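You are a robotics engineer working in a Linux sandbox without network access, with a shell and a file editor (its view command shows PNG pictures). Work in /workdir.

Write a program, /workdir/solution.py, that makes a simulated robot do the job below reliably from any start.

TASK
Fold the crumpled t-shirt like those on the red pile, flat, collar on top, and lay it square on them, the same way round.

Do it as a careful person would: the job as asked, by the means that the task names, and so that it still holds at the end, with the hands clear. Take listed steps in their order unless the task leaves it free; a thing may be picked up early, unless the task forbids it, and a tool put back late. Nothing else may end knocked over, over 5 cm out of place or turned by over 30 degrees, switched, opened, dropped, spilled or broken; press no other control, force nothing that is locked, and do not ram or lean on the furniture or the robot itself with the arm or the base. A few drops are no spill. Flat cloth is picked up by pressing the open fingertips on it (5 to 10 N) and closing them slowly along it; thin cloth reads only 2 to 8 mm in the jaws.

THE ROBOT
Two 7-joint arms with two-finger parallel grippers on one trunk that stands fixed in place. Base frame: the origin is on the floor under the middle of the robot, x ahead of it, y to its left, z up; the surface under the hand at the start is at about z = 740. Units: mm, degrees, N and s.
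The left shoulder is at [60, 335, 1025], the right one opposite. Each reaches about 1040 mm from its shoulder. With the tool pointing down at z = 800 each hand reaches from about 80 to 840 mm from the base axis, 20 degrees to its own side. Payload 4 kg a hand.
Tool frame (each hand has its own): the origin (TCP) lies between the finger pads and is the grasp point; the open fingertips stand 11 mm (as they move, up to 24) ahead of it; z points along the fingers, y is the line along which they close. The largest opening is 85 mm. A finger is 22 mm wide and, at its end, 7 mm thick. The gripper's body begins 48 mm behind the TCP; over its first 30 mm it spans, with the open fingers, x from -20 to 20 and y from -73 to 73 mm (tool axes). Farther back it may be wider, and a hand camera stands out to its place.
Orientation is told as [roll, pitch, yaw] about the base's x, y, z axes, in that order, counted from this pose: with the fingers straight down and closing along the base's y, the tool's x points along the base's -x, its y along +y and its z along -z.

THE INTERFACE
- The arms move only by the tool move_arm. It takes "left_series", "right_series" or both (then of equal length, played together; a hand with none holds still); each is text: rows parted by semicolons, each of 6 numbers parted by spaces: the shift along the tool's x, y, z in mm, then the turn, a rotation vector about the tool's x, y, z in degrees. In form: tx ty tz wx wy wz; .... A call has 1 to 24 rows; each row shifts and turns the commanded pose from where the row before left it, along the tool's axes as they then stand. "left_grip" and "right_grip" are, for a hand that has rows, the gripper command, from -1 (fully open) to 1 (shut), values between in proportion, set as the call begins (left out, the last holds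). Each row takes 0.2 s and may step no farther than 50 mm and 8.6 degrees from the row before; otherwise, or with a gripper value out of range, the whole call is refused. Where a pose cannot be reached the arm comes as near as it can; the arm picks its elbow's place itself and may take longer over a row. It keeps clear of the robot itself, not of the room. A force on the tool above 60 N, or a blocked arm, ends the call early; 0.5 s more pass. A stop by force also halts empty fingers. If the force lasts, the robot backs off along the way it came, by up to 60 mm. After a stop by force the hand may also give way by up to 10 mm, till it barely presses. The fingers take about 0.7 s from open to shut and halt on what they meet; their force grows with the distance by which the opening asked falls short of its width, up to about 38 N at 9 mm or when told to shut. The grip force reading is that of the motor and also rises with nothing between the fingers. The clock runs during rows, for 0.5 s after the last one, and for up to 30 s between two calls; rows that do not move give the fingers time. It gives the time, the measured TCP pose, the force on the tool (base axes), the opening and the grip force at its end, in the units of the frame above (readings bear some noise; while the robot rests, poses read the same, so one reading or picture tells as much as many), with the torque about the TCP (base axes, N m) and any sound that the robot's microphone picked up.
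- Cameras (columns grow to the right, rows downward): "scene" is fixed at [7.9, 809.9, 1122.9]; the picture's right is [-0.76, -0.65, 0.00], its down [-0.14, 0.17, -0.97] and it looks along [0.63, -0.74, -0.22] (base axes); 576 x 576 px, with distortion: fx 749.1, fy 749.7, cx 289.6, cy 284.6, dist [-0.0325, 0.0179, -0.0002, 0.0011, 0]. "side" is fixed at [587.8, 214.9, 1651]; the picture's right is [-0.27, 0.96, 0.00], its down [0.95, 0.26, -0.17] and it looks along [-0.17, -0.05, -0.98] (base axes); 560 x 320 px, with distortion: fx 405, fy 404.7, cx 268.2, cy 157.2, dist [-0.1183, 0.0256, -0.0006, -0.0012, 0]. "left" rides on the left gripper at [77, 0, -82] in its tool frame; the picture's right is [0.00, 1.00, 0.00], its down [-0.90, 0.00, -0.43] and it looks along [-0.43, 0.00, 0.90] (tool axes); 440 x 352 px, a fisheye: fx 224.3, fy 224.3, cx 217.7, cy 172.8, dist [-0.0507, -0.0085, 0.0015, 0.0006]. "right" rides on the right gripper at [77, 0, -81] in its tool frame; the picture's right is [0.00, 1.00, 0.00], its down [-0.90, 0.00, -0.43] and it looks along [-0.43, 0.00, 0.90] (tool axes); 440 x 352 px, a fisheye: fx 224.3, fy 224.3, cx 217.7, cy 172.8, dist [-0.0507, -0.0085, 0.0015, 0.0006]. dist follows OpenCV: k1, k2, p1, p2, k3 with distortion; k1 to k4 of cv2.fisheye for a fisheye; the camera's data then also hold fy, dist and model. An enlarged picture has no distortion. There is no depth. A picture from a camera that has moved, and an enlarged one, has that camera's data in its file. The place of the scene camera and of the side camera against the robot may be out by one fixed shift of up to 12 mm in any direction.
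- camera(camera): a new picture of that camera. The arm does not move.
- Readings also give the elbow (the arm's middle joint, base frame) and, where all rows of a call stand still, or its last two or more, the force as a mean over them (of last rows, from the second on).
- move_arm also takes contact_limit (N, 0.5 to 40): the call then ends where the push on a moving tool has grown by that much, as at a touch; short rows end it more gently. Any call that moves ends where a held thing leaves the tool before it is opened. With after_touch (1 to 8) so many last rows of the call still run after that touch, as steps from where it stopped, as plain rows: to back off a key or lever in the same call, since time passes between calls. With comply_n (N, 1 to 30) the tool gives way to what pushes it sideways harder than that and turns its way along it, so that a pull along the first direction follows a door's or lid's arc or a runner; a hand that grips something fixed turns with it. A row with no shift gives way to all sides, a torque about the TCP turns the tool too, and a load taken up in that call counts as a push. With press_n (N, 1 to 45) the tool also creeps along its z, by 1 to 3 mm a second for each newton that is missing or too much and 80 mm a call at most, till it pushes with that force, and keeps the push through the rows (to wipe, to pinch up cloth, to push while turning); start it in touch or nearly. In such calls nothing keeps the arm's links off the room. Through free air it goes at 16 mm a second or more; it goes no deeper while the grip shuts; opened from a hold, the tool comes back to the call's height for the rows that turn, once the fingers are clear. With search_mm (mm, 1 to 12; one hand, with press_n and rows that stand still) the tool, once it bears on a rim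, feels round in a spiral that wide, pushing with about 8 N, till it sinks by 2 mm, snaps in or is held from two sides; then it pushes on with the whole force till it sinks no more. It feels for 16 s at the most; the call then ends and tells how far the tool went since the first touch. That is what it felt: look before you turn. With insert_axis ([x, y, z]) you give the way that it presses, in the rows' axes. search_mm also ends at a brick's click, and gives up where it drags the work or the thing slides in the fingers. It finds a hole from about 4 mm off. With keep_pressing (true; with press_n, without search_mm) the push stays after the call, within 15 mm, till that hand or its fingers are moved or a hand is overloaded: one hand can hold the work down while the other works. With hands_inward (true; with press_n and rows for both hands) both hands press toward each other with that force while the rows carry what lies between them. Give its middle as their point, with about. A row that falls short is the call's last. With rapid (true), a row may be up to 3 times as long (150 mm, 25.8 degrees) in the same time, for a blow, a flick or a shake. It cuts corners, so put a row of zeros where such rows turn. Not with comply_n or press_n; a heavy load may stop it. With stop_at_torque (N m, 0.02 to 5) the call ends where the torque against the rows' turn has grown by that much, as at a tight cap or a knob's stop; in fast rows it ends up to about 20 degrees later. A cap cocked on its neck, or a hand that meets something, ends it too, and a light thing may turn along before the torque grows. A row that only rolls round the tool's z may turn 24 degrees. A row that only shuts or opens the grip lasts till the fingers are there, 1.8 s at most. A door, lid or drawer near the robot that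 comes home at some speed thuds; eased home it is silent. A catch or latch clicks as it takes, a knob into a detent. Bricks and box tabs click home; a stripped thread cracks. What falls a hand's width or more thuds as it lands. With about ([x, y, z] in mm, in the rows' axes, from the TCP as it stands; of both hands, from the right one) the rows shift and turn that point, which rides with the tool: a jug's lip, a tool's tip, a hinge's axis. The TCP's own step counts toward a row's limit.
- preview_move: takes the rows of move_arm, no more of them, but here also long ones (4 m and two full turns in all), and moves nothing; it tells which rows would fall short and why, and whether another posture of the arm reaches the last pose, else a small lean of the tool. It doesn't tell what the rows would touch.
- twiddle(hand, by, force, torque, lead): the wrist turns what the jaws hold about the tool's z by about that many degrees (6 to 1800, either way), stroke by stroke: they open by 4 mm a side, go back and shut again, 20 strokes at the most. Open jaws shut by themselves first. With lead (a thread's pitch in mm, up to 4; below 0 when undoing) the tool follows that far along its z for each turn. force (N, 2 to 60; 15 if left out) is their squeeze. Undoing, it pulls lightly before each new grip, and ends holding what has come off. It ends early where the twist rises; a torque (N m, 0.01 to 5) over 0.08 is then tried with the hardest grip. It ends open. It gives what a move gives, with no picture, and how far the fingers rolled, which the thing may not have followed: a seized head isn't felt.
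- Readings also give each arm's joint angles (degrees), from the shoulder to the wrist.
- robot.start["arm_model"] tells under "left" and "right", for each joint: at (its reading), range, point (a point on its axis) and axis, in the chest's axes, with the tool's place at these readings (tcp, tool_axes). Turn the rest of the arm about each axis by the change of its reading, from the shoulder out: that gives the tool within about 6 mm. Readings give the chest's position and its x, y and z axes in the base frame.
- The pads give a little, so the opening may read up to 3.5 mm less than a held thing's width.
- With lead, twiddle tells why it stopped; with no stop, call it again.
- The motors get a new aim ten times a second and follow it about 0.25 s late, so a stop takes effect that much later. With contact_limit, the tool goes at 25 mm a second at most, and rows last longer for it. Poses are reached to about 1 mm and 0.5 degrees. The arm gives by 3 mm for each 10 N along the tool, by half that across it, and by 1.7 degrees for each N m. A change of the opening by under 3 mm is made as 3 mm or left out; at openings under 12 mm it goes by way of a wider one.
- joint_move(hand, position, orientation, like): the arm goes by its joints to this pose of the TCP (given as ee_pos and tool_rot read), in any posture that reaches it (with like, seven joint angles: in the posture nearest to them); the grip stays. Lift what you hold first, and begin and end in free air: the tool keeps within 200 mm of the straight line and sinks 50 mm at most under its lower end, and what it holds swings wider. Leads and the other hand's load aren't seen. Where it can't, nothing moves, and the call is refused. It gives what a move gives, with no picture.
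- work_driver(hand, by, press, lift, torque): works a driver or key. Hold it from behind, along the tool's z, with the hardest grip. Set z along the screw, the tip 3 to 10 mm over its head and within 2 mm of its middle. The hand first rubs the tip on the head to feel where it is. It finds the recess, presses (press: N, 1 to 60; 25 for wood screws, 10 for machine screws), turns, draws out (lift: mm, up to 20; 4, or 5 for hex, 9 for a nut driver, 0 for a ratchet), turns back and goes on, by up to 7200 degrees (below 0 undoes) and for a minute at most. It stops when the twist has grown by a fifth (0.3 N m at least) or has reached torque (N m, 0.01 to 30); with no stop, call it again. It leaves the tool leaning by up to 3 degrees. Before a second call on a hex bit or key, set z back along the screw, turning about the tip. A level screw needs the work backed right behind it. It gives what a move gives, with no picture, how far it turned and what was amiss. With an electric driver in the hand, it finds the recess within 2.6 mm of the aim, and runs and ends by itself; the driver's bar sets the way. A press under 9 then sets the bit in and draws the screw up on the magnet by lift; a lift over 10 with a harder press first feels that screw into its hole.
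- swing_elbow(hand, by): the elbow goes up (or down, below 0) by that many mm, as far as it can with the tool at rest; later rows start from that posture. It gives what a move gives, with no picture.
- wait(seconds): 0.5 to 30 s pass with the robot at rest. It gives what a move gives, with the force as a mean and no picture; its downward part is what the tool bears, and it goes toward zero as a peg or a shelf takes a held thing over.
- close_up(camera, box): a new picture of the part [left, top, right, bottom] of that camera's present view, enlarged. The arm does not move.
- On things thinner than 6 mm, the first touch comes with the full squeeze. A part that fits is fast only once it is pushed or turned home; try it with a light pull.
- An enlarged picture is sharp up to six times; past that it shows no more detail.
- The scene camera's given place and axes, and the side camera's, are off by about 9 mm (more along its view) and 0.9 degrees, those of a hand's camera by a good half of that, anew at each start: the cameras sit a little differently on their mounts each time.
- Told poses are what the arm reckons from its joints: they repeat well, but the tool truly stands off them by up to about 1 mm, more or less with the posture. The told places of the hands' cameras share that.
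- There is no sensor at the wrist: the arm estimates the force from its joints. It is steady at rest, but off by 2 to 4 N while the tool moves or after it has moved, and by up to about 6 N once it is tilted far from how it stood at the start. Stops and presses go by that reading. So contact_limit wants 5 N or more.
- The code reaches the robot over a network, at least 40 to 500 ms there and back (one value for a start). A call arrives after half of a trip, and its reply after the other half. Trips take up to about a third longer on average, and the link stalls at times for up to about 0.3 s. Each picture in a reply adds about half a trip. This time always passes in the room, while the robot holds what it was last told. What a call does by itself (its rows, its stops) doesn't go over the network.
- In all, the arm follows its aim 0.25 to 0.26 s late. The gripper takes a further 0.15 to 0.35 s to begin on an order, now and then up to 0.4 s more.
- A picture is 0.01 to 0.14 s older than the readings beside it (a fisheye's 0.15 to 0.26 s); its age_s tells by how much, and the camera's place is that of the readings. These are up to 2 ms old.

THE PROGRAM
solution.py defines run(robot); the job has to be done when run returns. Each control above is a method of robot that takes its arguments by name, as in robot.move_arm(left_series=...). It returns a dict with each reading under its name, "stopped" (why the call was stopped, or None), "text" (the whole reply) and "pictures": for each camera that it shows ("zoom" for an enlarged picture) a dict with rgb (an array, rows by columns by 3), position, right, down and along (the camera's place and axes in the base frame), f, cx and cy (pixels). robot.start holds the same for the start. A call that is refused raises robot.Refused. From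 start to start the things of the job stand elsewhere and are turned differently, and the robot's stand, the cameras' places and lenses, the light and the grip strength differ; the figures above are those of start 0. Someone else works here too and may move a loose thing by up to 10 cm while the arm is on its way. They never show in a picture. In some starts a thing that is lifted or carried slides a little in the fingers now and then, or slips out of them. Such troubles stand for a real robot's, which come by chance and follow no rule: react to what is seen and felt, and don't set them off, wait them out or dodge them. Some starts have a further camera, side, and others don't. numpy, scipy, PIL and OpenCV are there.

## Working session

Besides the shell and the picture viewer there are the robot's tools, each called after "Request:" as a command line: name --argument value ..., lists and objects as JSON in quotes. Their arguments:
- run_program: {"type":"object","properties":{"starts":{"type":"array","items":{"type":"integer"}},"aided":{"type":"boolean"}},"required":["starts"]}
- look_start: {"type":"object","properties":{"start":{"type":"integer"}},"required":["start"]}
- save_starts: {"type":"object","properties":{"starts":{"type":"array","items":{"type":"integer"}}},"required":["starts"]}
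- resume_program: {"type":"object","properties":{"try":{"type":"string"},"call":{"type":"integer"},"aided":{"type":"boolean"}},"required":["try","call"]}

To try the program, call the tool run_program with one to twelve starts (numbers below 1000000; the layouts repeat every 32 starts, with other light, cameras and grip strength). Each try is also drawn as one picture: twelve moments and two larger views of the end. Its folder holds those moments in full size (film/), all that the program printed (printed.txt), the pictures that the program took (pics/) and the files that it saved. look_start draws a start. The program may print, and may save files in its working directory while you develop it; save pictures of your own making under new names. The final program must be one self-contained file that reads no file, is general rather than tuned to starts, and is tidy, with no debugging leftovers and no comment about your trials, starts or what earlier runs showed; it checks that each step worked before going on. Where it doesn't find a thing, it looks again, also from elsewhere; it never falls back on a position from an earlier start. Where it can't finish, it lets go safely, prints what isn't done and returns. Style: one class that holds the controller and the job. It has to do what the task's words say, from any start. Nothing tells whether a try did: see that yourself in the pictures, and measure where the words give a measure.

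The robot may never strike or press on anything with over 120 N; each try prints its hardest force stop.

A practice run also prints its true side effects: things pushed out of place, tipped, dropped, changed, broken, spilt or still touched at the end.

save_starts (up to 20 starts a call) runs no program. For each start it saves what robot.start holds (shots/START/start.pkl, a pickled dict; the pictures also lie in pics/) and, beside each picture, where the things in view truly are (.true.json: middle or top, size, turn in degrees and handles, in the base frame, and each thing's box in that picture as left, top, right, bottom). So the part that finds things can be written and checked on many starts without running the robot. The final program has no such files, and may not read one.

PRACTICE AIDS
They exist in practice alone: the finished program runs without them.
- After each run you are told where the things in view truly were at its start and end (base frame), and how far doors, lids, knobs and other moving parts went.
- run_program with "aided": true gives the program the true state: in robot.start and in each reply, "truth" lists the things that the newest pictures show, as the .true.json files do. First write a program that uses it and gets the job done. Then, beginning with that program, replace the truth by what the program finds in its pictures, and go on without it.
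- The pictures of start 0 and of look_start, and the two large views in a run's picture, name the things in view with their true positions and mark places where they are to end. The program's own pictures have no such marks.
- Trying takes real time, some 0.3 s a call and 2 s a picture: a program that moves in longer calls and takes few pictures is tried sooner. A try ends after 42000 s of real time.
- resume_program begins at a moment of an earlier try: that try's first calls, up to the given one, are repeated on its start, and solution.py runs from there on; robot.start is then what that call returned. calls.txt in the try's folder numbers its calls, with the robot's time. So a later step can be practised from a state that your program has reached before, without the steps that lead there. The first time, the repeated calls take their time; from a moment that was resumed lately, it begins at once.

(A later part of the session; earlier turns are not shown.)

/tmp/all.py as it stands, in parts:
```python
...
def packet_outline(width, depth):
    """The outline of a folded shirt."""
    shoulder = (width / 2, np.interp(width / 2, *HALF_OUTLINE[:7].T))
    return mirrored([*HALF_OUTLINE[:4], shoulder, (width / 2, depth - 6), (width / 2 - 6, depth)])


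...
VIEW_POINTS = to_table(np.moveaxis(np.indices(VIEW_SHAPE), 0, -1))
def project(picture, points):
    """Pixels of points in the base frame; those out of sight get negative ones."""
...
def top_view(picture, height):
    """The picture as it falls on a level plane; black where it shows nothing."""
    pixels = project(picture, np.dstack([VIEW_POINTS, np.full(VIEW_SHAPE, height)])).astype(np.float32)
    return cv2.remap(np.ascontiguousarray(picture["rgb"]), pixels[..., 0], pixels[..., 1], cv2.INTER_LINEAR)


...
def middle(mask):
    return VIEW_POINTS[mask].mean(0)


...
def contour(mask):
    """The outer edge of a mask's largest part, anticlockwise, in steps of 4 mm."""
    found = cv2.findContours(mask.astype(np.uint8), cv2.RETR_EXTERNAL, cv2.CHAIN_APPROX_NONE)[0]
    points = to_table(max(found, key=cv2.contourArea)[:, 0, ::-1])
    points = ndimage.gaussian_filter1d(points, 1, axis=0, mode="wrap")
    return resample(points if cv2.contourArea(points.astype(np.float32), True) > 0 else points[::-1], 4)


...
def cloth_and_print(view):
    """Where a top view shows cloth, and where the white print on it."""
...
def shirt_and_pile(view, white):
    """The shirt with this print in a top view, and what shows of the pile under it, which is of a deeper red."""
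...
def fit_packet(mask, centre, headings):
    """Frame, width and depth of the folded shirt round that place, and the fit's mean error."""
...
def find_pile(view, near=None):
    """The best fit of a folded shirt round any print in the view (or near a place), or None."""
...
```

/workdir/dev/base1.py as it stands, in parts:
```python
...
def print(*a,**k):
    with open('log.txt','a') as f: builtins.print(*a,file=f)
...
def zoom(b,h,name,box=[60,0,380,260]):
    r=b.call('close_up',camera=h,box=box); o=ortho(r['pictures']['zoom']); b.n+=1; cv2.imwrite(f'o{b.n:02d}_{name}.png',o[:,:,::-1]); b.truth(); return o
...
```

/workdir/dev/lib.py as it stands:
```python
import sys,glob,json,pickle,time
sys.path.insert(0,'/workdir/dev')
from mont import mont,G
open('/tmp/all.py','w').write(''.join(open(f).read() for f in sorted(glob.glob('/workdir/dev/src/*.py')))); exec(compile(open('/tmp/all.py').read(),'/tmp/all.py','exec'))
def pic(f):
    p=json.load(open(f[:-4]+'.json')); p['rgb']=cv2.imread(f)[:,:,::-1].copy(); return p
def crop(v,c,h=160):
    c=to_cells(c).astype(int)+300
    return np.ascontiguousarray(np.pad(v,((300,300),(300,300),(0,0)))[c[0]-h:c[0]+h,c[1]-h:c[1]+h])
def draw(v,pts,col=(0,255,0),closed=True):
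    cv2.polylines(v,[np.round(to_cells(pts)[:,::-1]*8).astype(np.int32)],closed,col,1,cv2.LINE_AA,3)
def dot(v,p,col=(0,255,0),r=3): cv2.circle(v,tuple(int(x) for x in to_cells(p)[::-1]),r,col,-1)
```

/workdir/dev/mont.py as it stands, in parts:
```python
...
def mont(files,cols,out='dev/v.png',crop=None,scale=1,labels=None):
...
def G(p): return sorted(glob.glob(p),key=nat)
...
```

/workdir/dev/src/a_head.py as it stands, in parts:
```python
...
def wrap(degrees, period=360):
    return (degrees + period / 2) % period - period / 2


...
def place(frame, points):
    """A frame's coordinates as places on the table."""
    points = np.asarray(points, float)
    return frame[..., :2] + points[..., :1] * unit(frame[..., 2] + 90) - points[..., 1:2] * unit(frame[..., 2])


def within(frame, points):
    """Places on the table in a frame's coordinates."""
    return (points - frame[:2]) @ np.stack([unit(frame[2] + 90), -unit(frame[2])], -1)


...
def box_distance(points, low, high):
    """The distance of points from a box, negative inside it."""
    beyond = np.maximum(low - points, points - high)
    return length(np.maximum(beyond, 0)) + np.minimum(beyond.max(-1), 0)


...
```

Request:
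run_program --starts '[96,97,98,99,100,101,102,103,104,105,106,107]'

```text
start 96: the program ran to its end; ended at 1238 s after 389 calls; force stops 0; side effects: none; picture: runs/031_start96/film.png
truly, at the start (base frame, mm): red kids t-shirt middle [618.0, 325.0, 766.0], its own corners (two of the hem, then the upper outer ends) [[637.0, 324.0, 741.0], [586.0, 369.0, 741.0], [555.0, 396.0, 745.0], [703.0, 276.0, 741.0]], the middle of its top edge [582.0, 435.0, 741.0], 24% lying open; folded kids t-shirt middle [595.0, -15.0, 771.0], turned -96.0 degrees; folded kids t-shirt middle [605.0, -18.0, 750.0], turned -98.0 degrees
truly, at the end (base frame, mm): red kids t-shirt middle [590.0, -14.0, 797.0], its own corners (two of the hem, then the upper outer ends) [[698.0, 20.0, 795.0], [685.0, -53.0, 786.0], [637.0, 5.0, 803.0], [633.0, -62.0, 800.0]], the middle of its top edge [690.0, -35.0, 790.0], 25% lying open
The shirt lies folded on the pile.

start 97: the program ran to its end; ended at 593 s after 217 calls; force stops 0; side effects: none; picture: runs/031_start97/film.png
truly, at the start (base frame, mm): red kids t-shirt middle [451.0, -53.0, 766.0], its own corners (two of the hem, then the upper outer ends) [[467.0, -63.0, 741.0], [445.0, 0.0, 741.0], [430.0, 39.0, 745.0], [502.0, -138.0, 741.0]], the middle of its top edge [472.0, 60.0, 741.0], 24% lying open; folded kids t-shirt middle [396.0, -361.0, 771.0], turned -109.0 degrees; folded kids t-shirt middle [406.0, -359.0, 750.0], turned -112.0 degrees
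truly, at the end (base frame, mm): red kids t-shirt middle [393.0, -366.0, 798.0], its own corners (two of the hem, then the upper outer ends) [[495.0, -374.0, 784.0], [477.0, -437.0, 793.0], [440.0, -333.0, 790.0], [429.0, -386.0, 796.0]], the middle of its top edge [496.0, -419.0, 787.0], 25% lying open; folded kids t-shirt middle [396.0, -361.0, 771.0], turned -109.0 degrees; folded kids t-shirt middle [406.0, -359.0, 750.0], turned -112.0 degrees
The shirt lies folded on the pile.

start 98: the program ran to its end; ended at 1837 s after 647 calls; force stops 0; side effects: none; picture: runs/031_start98/film.png
truly, at the start (base frame, mm): red kids t-shirt middle [605.0, 61.0, 766.0], its own corners (two of the hem, then the upper outer ends) [[621.0, 49.0, 741.0], [604.0, 114.0, 741.0], [593.0, 155.0, 745.0], [648.0, -28.0, 741.0]], the middle of its top edge [637.0, 171.0, 741.0], 24% lying open; folded kids t-shirt middle [640.0, -241.0, 771.0], turned -60.0 degrees; folded kids t-shirt middle [646.0, -236.0, 750.0], turned -63.0 degrees
truly, at the end (base frame, mm): red kids t-shirt middle [627.0, -249.0, 797.0], its own corners (two of the hem, then the upper outer ends) [[699.0, -149.0, 788.0], [749.0, -232.0, 787.0], [650.0, -175.0, 793.0], [664.0, -274.0, 795.0]], the middle of its top edge [717.0, -203.0, 791.0], 24% lying open
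The shirt lies folded on the pile.

start 99: the program ran to its end; ended at 2097 s after 794 calls; force stops 0; side effects: none; picture: runs/031_start99/film.png
truly, at the start (base frame, mm): red kids t-shirt middle [489.0, 324.0, 766.0], its own corners (two of the hem, then the upper outer ends) [[508.0, 320.0, 741.0], [466.0, 372.0, 741.0], [439.0, 405.0, 745.0], [565.0, 261.0, 741.0]], the middle of its top edge [473.0, 438.0, 741.0], 24% lying open; folded kids t-shirt middle [428.0, -31.0, 771.0], turned -85.0 degrees; folded kids t-shirt middle [440.0, -24.0, 750.0], turned -88.0 degrees
truly, at the end (base frame, mm): red kids t-shirt middle [410.0, -32.0, 795.0], its own corners (two of the hem, then the upper outer ends) [[521.0, 23.0, 789.0], [516.0, -47.0, 784.0], [467.0, -10.0, 790.0], [436.0, -80.0, 798.0]], the middle of its top edge [513.0, -6.0, 791.0], 26% lying open
The shirt lies folded on the pile.

start 100: the program ran to its end; ended at 639 s after 236 calls; force stops 0; side effects: none; picture: runs/031_start100/film.png
truly, at the start (base frame, mm): red kids t-shirt middle [492.0, 8.0, 766.0], its own corners (two of the hem, then the upper outer ends) [[507.0, -4.0, 741.0], [494.0, 62.0, 741.0], [486.0, 103.0, 745.0], [530.0, -83.0, 741.0]], the middle of its top edge [531.0, 117.0, 741.0], 24% lying open; folded kids t-shirt middle [530.0, -348.0, 771.0], turned -123.0 degrees; folded kids t-shirt middle [538.0, -346.0, 750.0], turned -125.0 degrees
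truly, at the end (base frame, mm): red kids t-shirt middle [523.0, -343.0, 798.0], its own corners (two of the hem, then the upper outer ends) [[622.0, -341.0, 787.0], [584.0, -430.0, 783.0], [577.0, -319.0, 791.0], [545.0, -389.0, 796.0]], the middle of its top edge [609.0, -416.0, 783.0], 26% lying open; folded kids t-shirt middle [530.0, -348.0, 771.0], turned -123.0 degrees; folded kids t-shirt middle [538.0, -346.0, 750.0], turned -125.0 degrees
The shirt lies folded on the pile.

start 101: the program ran to its end; ended at 1261 s after 508 calls; force stops 0; side effects: none; picture: runs/031_start101/film.png
truly, at the start (base frame, mm): red kids t-shirt middle [516.0, 113.0, 766.0], its own corners (two of the hem, then the upper outer ends) [[534.0, 110.0, 741.0], [491.0, 161.0, 741.0], [464.0, 193.0, 745.0], [593.0, 52.0, 741.0]], the middle of its top edge [496.0, 227.0, 741.0], 24% lying open; folded kids t-shirt middle [599.0, -186.0, 771.0], turned -93.0 degrees; folded kids t-shirt middle [609.0, -186.0, 750.0], turned -96.0 degrees
truly, at the end (base frame, mm): red kids t-shirt middle [588.0, -200.0, 798.0], its own corners (two of the hem, then the upper outer ends) [[686.0, -162.0, 783.0], [689.0, -245.0, 791.0], [647.0, -149.0, 787.0], [623.0, -249.0, 814.0]], the middle of its top edge [698.0, -211.0, 785.0], 26% lying open
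The shirt lies folded on the pile.

start 102: the program ran to its end; ended at 1779 s after 564 calls; force stops 0; side effects: none; picture: runs/031_start102/film.png
truly, at the start (base frame, mm): red kids t-shirt middle [619.0, 192.0, 766.0], its own corners (two of the hem, then the upper outer ends) [[635.0, 182.0, 741.0], [613.0, 245.0, 741.0], [598.0, 285.0, 745.0], [670.0, 107.0, 741.0]], the middle of its top edge [640.0, 305.0, 741.0], 24% lying open; folded kids t-shirt middle [650.0, -76.0, 771.0], turned -122.0 degrees; folded kids t-shirt middle [658.0, -73.0, 750.0], turned -124.0 degrees
truly, at the end (base frame, mm): red kids t-shirt middle [653.0, -75.0, 795.0], its own corners (two of the hem, then the upper outer ends) [[782.0, -69.0, 787.0], [727.0, -167.0, 795.0], [700.0, -87.0, 789.0], [671.0, -113.0, 799.0]], the middle of its top edge [738.0, -128.0, 787.0], 28% lying open
The shirt lies folded on the pile.

start 103: the program ran to its end; ended at 477 s after 176 calls; force stops 0; side effects: none; picture: runs/031_start103/film.png
truly, at the start (base frame, mm): red kids t-shirt middle [610.0, 398.0, 766.0], its own corners (two of the hem, then the upper outer ends) [[627.0, 390.0, 741.0], [598.0, 451.0, 741.0], [580.0, 489.0, 745.0], [669.0, 319.0, 741.0]], the middle of its top edge [620.0, 513.0, 741.0], 24% lying open; folded kids t-shirt middle [617.0, 122.0, 771.0], turned -111.0 degrees; folded kids t-shirt middle [627.0, 125.0, 750.0], turned -114.0 degrees
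truly, at the end (base frame, mm): red kids t-shirt middle [615.0, 128.0, 796.0], its own corners (two of the hem, then the upper outer ends) [[705.0, 122.0, 789.0], [685.0, 53.0, 795.0], [677.0, 127.0, 791.0], [656.0, 152.0, 798.0]], the middle of its top edge [722.0, 96.0, 783.0], 28% lying open
The shirt lies folded on the pile.

start 104: the program ran to its end; ended at 444 s after 177 calls; force stops 0; side effects: none; picture: runs/031_start104/film.png
truly, at the start (base frame, mm): red kids t-shirt middle [578.0, 24.0, 766.0], its own corners (two of the hem, then the upper outer ends) [[596.0, 18.0, 741.0], [559.0, 74.0, 741.0], [536.0, 109.0, 745.0], [648.0, -47.0, 741.0]], the middle of its top edge [572.0, 138.0, 741.0], 24% lying open; folded kids t-shirt middle [520.0, -338.0, 771.0], turned -112.0 degrees; folded kids t-shirt middle [529.0, -334.0, 750.0], turned -115.0 degrees
truly, at the end (base frame, mm): red kids t-shirt middle [517.0, -336.0, 796.0], its own corners (two of the hem, then the upper outer ends) [[642.0, -319.0, 783.0], [591.0, -397.0, 788.0], [564.0, -326.0, 786.0], [531.0, -385.0, 798.0]], the middle of its top edge [615.0, -376.0, 784.0], 26% lying open; folded kids t-shirt middle [520.0, -338.0, 771.0], turned -113.0 degrees; folded kids t-shirt middle [529.0, -334.0, 750.0], turned -115.0 degrees
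The shirt lies folded on the pile.

start 105: the program ran to its end; ended at 1214 s after 476 calls; force stops 0; side effects: none; picture: runs/031_start105/film.png
truly, at the start (base frame, mm): red kids t-shirt middle [473.0, 390.0, 766.0], its own corners (two of the hem, then the upper outer ends) [[492.0, 390.0, 741.0], [441.0, 433.0, 741.0], [409.0, 460.0, 745.0], [560.0, 342.0, 741.0]], the middle of its top edge [435.0, 499.0, 741.0], 24% lying open; folded kids t-shirt middle [400.0, 86.0, 771.0], turned -117.0 degrees; folded kids t-shirt middle [409.0, 90.0, 750.0], turned -120.0 degrees
truly, at the end (base frame, mm): red kids t-shirt middle [400.0, 84.0, 797.0], its own corners (two of the hem, then the upper outer ends) [[489.0, 76.0, 789.0], [451.0, -25.0, 782.0], [461.0, 90.0, 799.0], [411.0, 40.0, 803.0]], the middle of its top edge [488.0, 25.0, 784.0], 26% lying open
The shirt lies folded on the pile.

start 106: the program ran to its end; ended at 1918 s after 717 calls; force stops 0; side effects: none; picture: runs/031_start106/film.png
truly, at the start (base frame, mm): red kids t-shirt middle [586.0, 334.0, 766.0], its own corners (two of the hem, then the upper outer ends) [[605.0, 330.0, 741.0], [563.0, 383.0, 741.0], [537.0, 416.0, 745.0], [661.0, 270.0, 741.0]], the middle of its top edge [571.0, 448.0, 741.0], 24% lying open; folded kids t-shirt middle [487.0, 22.0, 771.0], turned -95.0 degrees; folded kids t-shirt middle [497.0, 20.0, 750.0], turned -98.0 degrees
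truly, at the end (base frame, mm): red kids t-shirt middle [460.0, 22.0, 799.0], its own corners (two of the hem, then the upper outer ends) [[577.0, 26.0, 791.0], [563.0, -51.0, 795.0], [483.0, 52.0, 794.0], [497.0, -31.0, 793.0]], the middle of its top edge [560.0, 10.0, 799.0], 24% lying open
The shirt lies folded on the pile.

start 107: the program ran to its end; ended at 712 s after 282 calls; force stops 0; side effects: none; picture: runs/031_start107/film.png
truly, at the start (base frame, mm): red kids t-shirt middle [455.0, -17.0, 766.0], its own corners (two of the hem, then the upper outer ends) [[472.0, -24.0, 741.0], [440.0, 34.0, 741.0], [419.0, 71.0, 745.0], [519.0, -93.0, 741.0]], the middle of its top edge [458.0, 98.0, 741.0], 24% lying open; folded kids t-shirt middle [544.0, -444.0, 771.0], turned -68.0 degrees; folded kids t-shirt middle [552.0, -436.0, 750.0], turned -70.0 degrees
truly, at the end (base frame, mm): red kids t-shirt middle [537.0, -450.0, 796.0], its own corners (two of the hem, then the upper outer ends) [[634.0, -378.0, 795.0], [659.0, -445.0, 790.0], [561.0, -378.0, 791.0], [571.0, -473.0, 793.0]], the middle of its top edge [630.0, -418.0, 793.0], 25% lying open; folded kids t-shirt middle [544.0, -444.0, 771.0], turned -68.0 degrees; folded kids t-shirt middle [552.0, -436.0, 750.0], turned -70.0 degrees
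The shirt lies folded on the pile.
```

```bash
cd /workdir; for d in runs/031_*; do echo $d $(ls $d/pics/*zoom.png | wc -l) $(ls $d/pics/*zoom.png | tail -1) $(stat -c %y $d/film.png | cut -c12-19); done; ls runs/031_start106 runs/031_start106/film; cat dev/mont.py; cat runs/031_start106/pics/$(ls runs/031_start106/pics | grep zoom.json | tail -1)
```

```text
runs/031_start100 22 runs/031_start100/pics/278_zoom.png 00:00:00
runs/031_start101 41 runs/031_start101/pics/563_zoom.png 00:00:00
runs/031_start102 46 runs/031_start102/pics/625_zoom.png 00:00:00
runs/031_start103 19 runs/031_start103/pics/210_zoom.png 00:00:00
runs/031_start104 18 runs/031_start104/pics/210_zoom.png 00:00:00
runs/031_start105 40 runs/031_start105/pics/530_zoom.png 00:00:00
runs/031_start106 54 runs/031_start106/pics/780_zoom.png 00:00:00
runs/031_start107 27 runs/031_start107/pics/328_zoom.png 00:00:00
runs/031_start96 36 runs/031_start96/pics/441_zoom.png 00:00:00
runs/031_start97 22 runs/031_start97/pics/258_zoom.png 00:00:00
runs/031_start98 52 runs/031_start98/pics/709_zoom.png 00:00:00
runs/031_start99 60 runs/031_start99/pics/859_zoom.png 00:00:00
runs/031_start106:
calls.txt
film
film.png
pics
printed.txt
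solution.py

runs/031_start106/film:
00_0s.png
01_58s.png
02_106s.png
03_153s.png
04_276s.png
05_439s.png
06_689s.png
07_899s.png
08_1107s.png
09_1296s.png
10_1597s.png
11_1918s.png
import sys,glob,cv2,numpy as np,re
def mont(files,cols,out='dev/v.png',crop=None,scale=1,labels=None):
    T=[]
    for i,f in enumerate(files):
        im=cv2.imread(f) if isinstance(f,str) else f
        if crop: im=im[crop[0]:crop[1],crop[2]:crop[3]]
        if scale!=1: im=cv2.resize(im,None,fx=scale,fy=scale,interpolation=cv2.INTER_AREA if scale<1 else cv2.INTER_CUBIC)
        im=np.ascontiguousarray(im)
        lab=labels[i] if labels else (re.sub(r'runs/|start|pics/|\.png|\.jpg','',f) if isinstance(f,str) else '')
        cv2.putText(im,lab,(3,13),0,0.45,(0,0,0),3); cv2.putText(im,lab,(3,13),0,0.45,(0,255,255),1); T.append(im)
    h=max(t.shape[0] for t in T); w=max(t.shape[1] for t in T)
    T=[np.pad(t,((0,h-t.shape[0]),(0,w-t.shape[1]),(0,0))) for t in T]
    while len(T)%cols: T.append(T[0]*0)
    cv2.imwrite(out,np.vstack([np.hstack(T[i:i+cols]) for i in range(0,len(T),cols)]))
def nat(s): return [int(x) if x.isdigit() else x for x in re.split(r'(\d+)',s)]
def G(p): return sorted(glob.glob(p),key=nat)
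if __name__=='__main__':
    a=sys.argv
    mont(G(a[1]),int(a[2]),scale=float(a[3]) if len(a)>3 else 1,crop=[int(v) for v in a[4].split(',')] if len(a)>4 else None)
{"position": [483.7, 25.4, 1305.2], "right": [-0.5881, -0.8087, -0.0003], "down": [-0.8017, 0.583, 0.1323], "along": [-0.1068, 0.0781, -0.9912], "f": 479.8, "cx": 226.3, "cy": 304.8, "age_s": 0.204}
```

View /workdir/runs/031_start106/film.png

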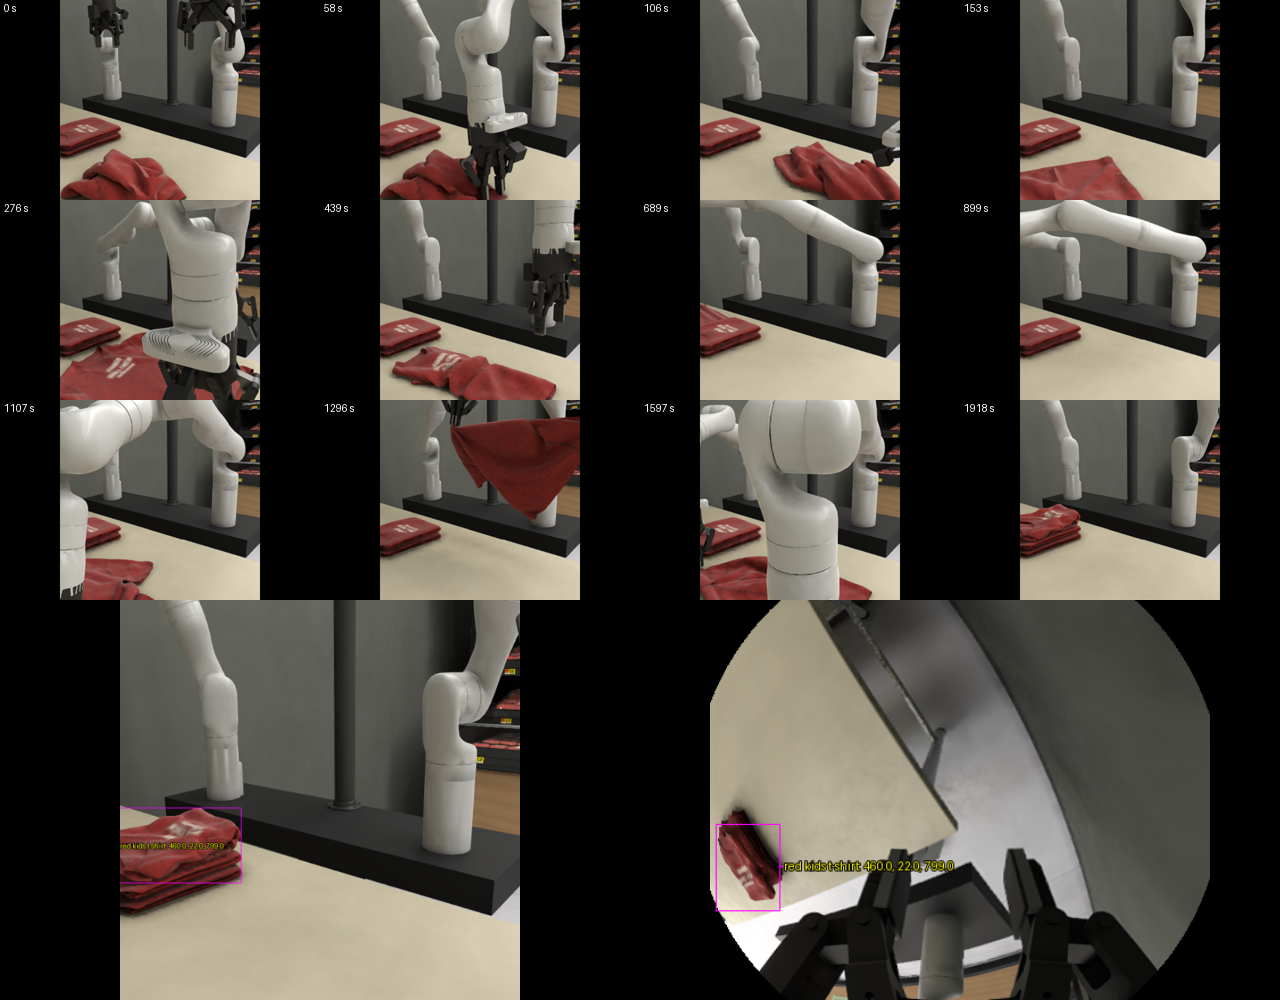

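```bash
cd /workdir; cat > dev/end.py <<'EOF'
from lib import *
def zooms(d): return G(d+'/pics/*zoom.png')
def pile_of(f,near=None):
    return find_pile(top_view(pic(f),779),near)
def fview(fr,size,p,h,half=165,g=0.8):
    k=int(2*half/g); I=np.indices((k,k)); P=place(fr,np.dstack([half-g*I[1],size[1]/2-half+g*I[0]]))
    px=project(p,np.dstack([P,np.full((k,k),h)])).astype(np.float32); v=cv2.remap(np.ascontiguousarray(p['rgb'][:,:,::-1]),px[...,0],px[...,1],cv2.INTER_CUBIC)
    v=cv2.convertScaleAbs(v,alpha=1.3); o=packet_outline(*size); q=np.c_[(half-o[:,0])/g,(o[:,1]+half-size[1]/2)/g]
    cv2.polylines(v,[q.round().astype(np.int32)],True,(0,255,0),1,cv2.LINE_AA); return v
if __name__=='__main__':
    T=[];L=[]
    for d in G(sys.argv[1]):
        Z=zooms(d); f0=pile_of(Z[7]); mid=lambda f:place(f[0],(0,f[1][1]/2)); f1=pile_of(Z[-2],mid(f0)); p=pic(Z[-1])
        if f1 is None: print(d,'no pile in last but one'); f1=f0
        fr,size=f1[:2]; view=top_view(p,797)
        white=cloth_and_print(view)[1]&(box_distance(within(fr,VIEW_POINTS),np.array([-95,0]),np.array([95,225]))<0)
        shirt,bare=shirt_and_pile(view,white); e=contour(shirt); o=within(fr,e)-[0,size[1]/2]
        own,sz,_=fit_packet(shirt,mid(f1),[fr[2]]); q=within(own,e); h=np.array([189,229])/2
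        print(d[9:],'pile moved',(mid(f1)-mid(f0)).round(),round(wrap(fr[2]-f0[0][2]),1),'size-189x229',(np.ptp(q,axis=0)-2*h).round(),'edges R,collar',(-o.min(0)-h).round(),'L,fold',(o.max(0)-h).round(),'out',round(box_distance(q,sz*[-.5,0],sz*[.5,1]).max()),'turn',round(wrap(own[2]-fr[2]),1),'print',within(own,middle(white)).round())
        T.append(fview(fr,size,p,797)); L.append(d[9:])
    mont(T,4,labels=L,scale=float(sys.argv[2]) if len(sys.argv)>2 else 1)
EOF
python3 dev/end.py 'runs/031_*'
```

```text
start96 pile moved [ 0. -0.] 0.3 size-189x229 [  2. -16.] edges R,collar [ 6. -8.] L,fold [-3. -8.] out 5 turn 0.3 print [ -3. 122.]
start97 pile moved [ 0. -0.] -0.1 size-189x229 [-7. -8.] edges R,collar [3. 2.] L,fold [-9. -9.] out 5 turn -2.2 print [ -9. 129.]
start98 pile moved [-0. -1.] -0.2 size-189x229 [-10. -15.] edges R,collar [ -2. -12.] L,fold [-8. -1.] out 5 turn -1.6 print [ -4. 130.]
start99 pile moved [ 1. -0.] 0.0 size-189x229 [  1. -12.] edges R,collar [  2. -16.] L,fold [-1.  5.] out 13 turn 0.9 print [  7. 129.]
start100 pile moved [-0.  0.] 0.4 size-189x229 [ 1. -4.] edges R,collar [4. 0.] L,fold [-2. -3.] out 9 turn -2.6 print [-12. 116.]
start101 pile moved [0. 0.] -0.1 size-189x229 [ -1. -12.] edges R,collar [ 8. -7.] L,fold [-9. -6.] out 4 turn -1.8 print [ -8. 121.]
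start102 pile moved [ 0. -0.] -0.2 size-189x229 [  9. -11.] edges R,collar [5. 1.] L,fold [  4. -10.] out 9 turn 1.9 print [  1. 120.]
start103 pile moved [0. 0.] 0.0 size-189x229 [ 6. -3.] edges R,collar [0. 7.] L,fold [ 4. -7.] out 8 turn 3.4 print [  5. 123.]
start104 pile moved [-0. -0.] 0.1 size-189x229 [  2. -12.] edges R,collar [-1. -3.] L,fold [ 3. -9.] out 8 turn 0.9 print [  1. 121.]
start105 pile moved [-1.  1.] -0.0 size-189x229 [ 6. -3.] edges R,collar [10.  1.] L,fold [-3. -8.] out 10 turn -2.3 print [ -7. 121.]
start106 pile moved [-0. -0.] 0.1 size-189x229 [ -8. -18.] edges R,collar [ -1. -23.] L,fold [-6.  8.] out 10 turn -3.8 print [  5. 123.]
start107 pile moved [ 0. -0.] 0.0 size-189x229 [-12. -16.] edges R,collar [ -3. -10.] L,fold [-10.  -6.] out 3 turn -0.7 print [ -6. 131.]
```

View /workdir/dev/v.png

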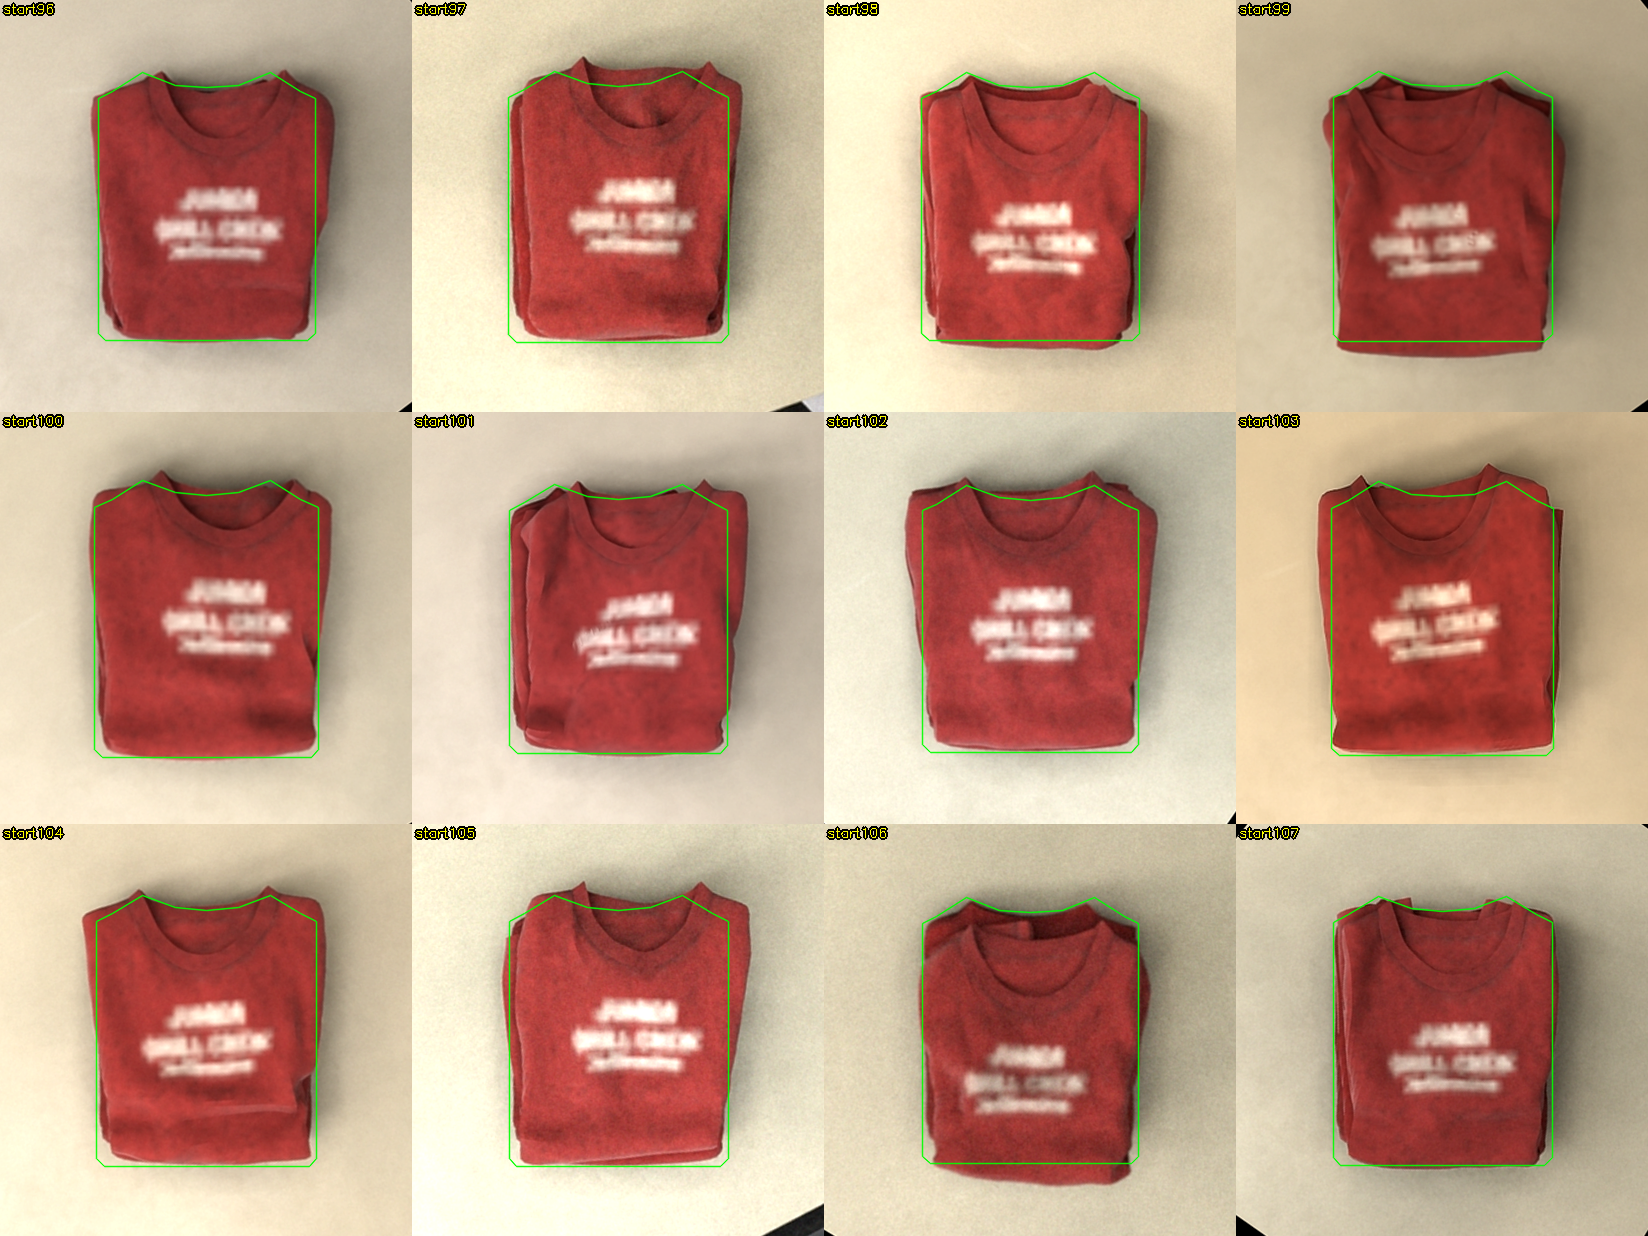

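```bash
cd /workdir; cat > dev/zseq.py <<'EOF'
from lib import *
T=[];L=[]
for d in sys.argv[3:]:
    for i,f in enumerate(G('runs/'+d+'/pics/*zoom.png')[8:]):
        p=pic(f); h,w=p['rgb'].shape[:2]; ray=np.array(p['along'])+np.array(p['right'])*(w/2-p['cx'])/p['f']+np.array(p['down'])*(h/2-p['cy'])/p['f']
        c=(np.array(p['position'])+ray*(743-p['position'][2])/ray[2])[:2]
        T.append(crop(top_view(p,743),c,160)[:,:,::-1]); L.append(d[9:]+':'+f.split('/')[-1][:3])
mont(T,int(sys.argv[1]),labels=L,scale=float(sys.argv[2]))
EOF
python3 dev/zseq.py 9 0.62 031_start99
```

```text
(no output)
```

View /workdir/dev/v.png

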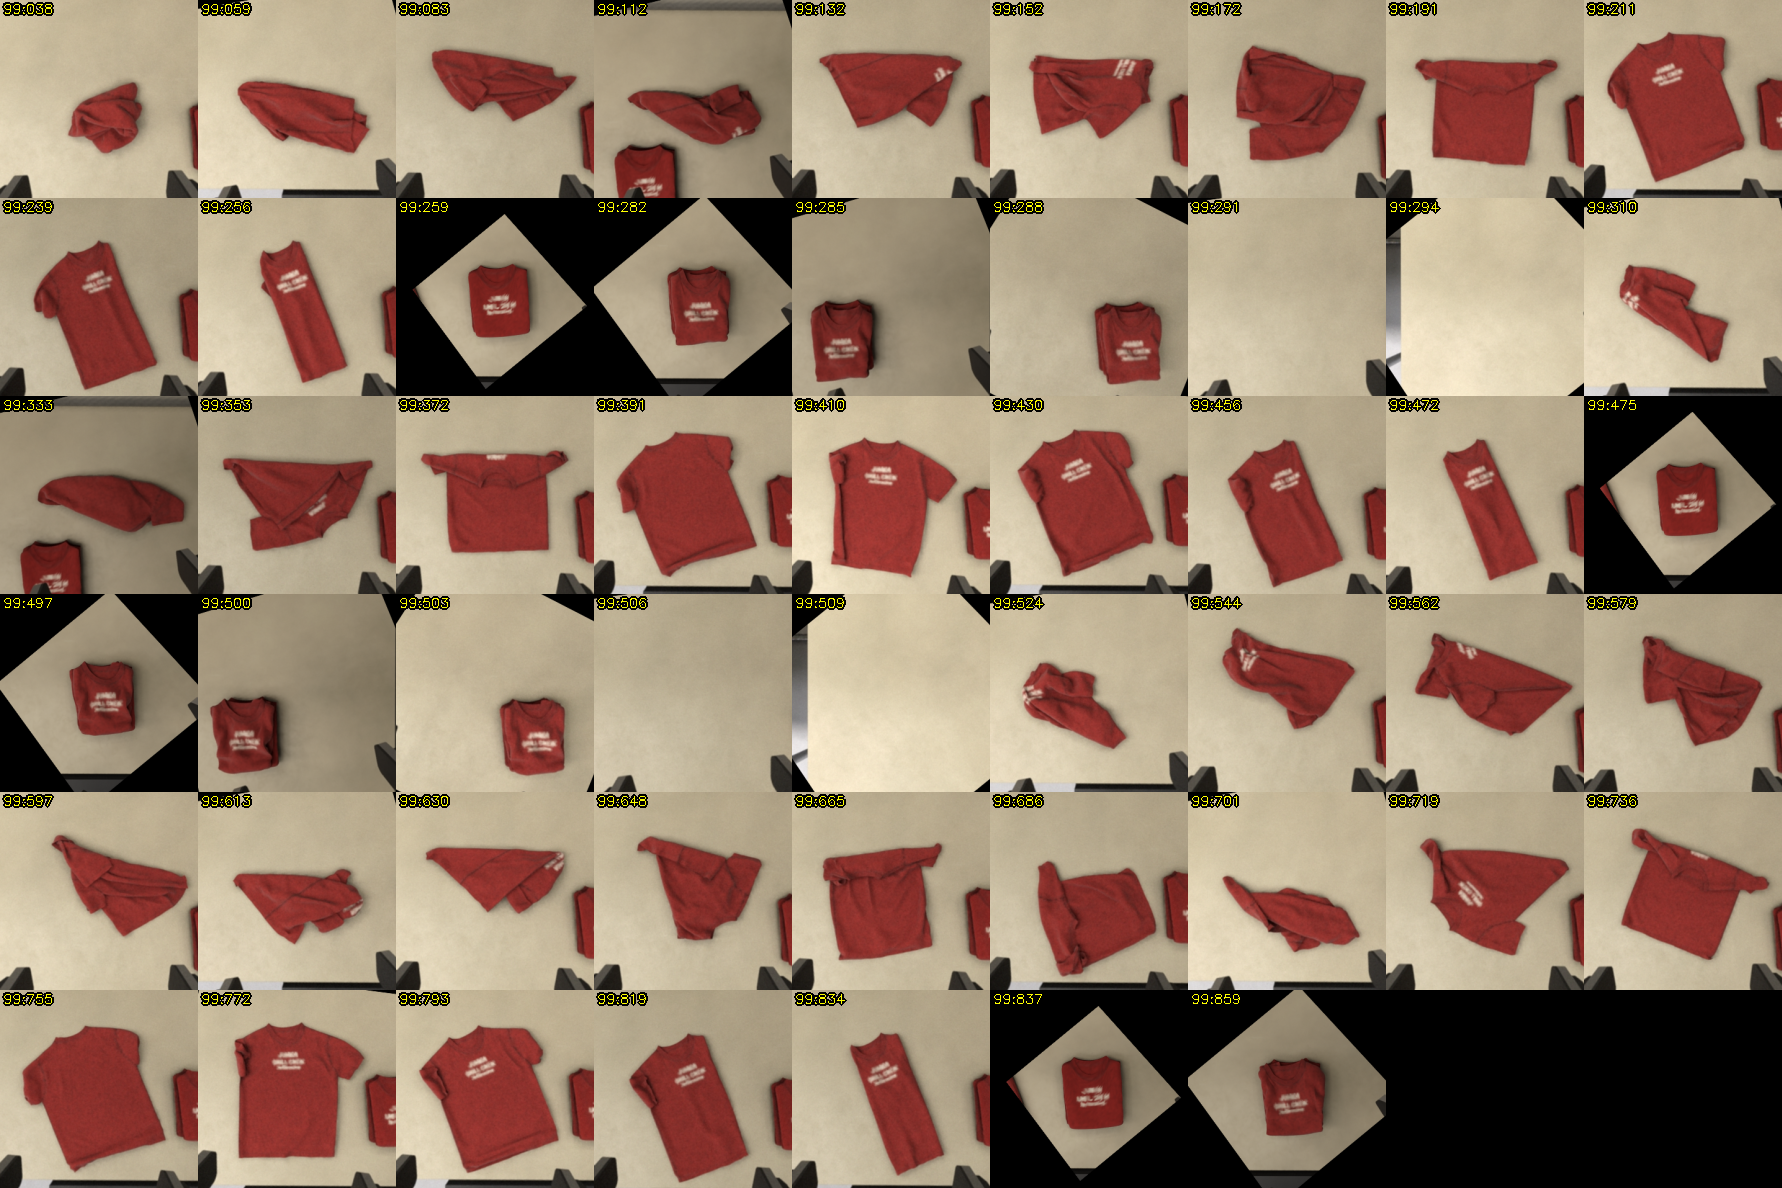

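```bash
cd /workdir; python3 dev/zseq.py 9 0.62 031_start106; cp dev/v.png dev/v1.png; python3 dev/zseq.py 9 0.62 031_start98
```

```text
(no output)
```

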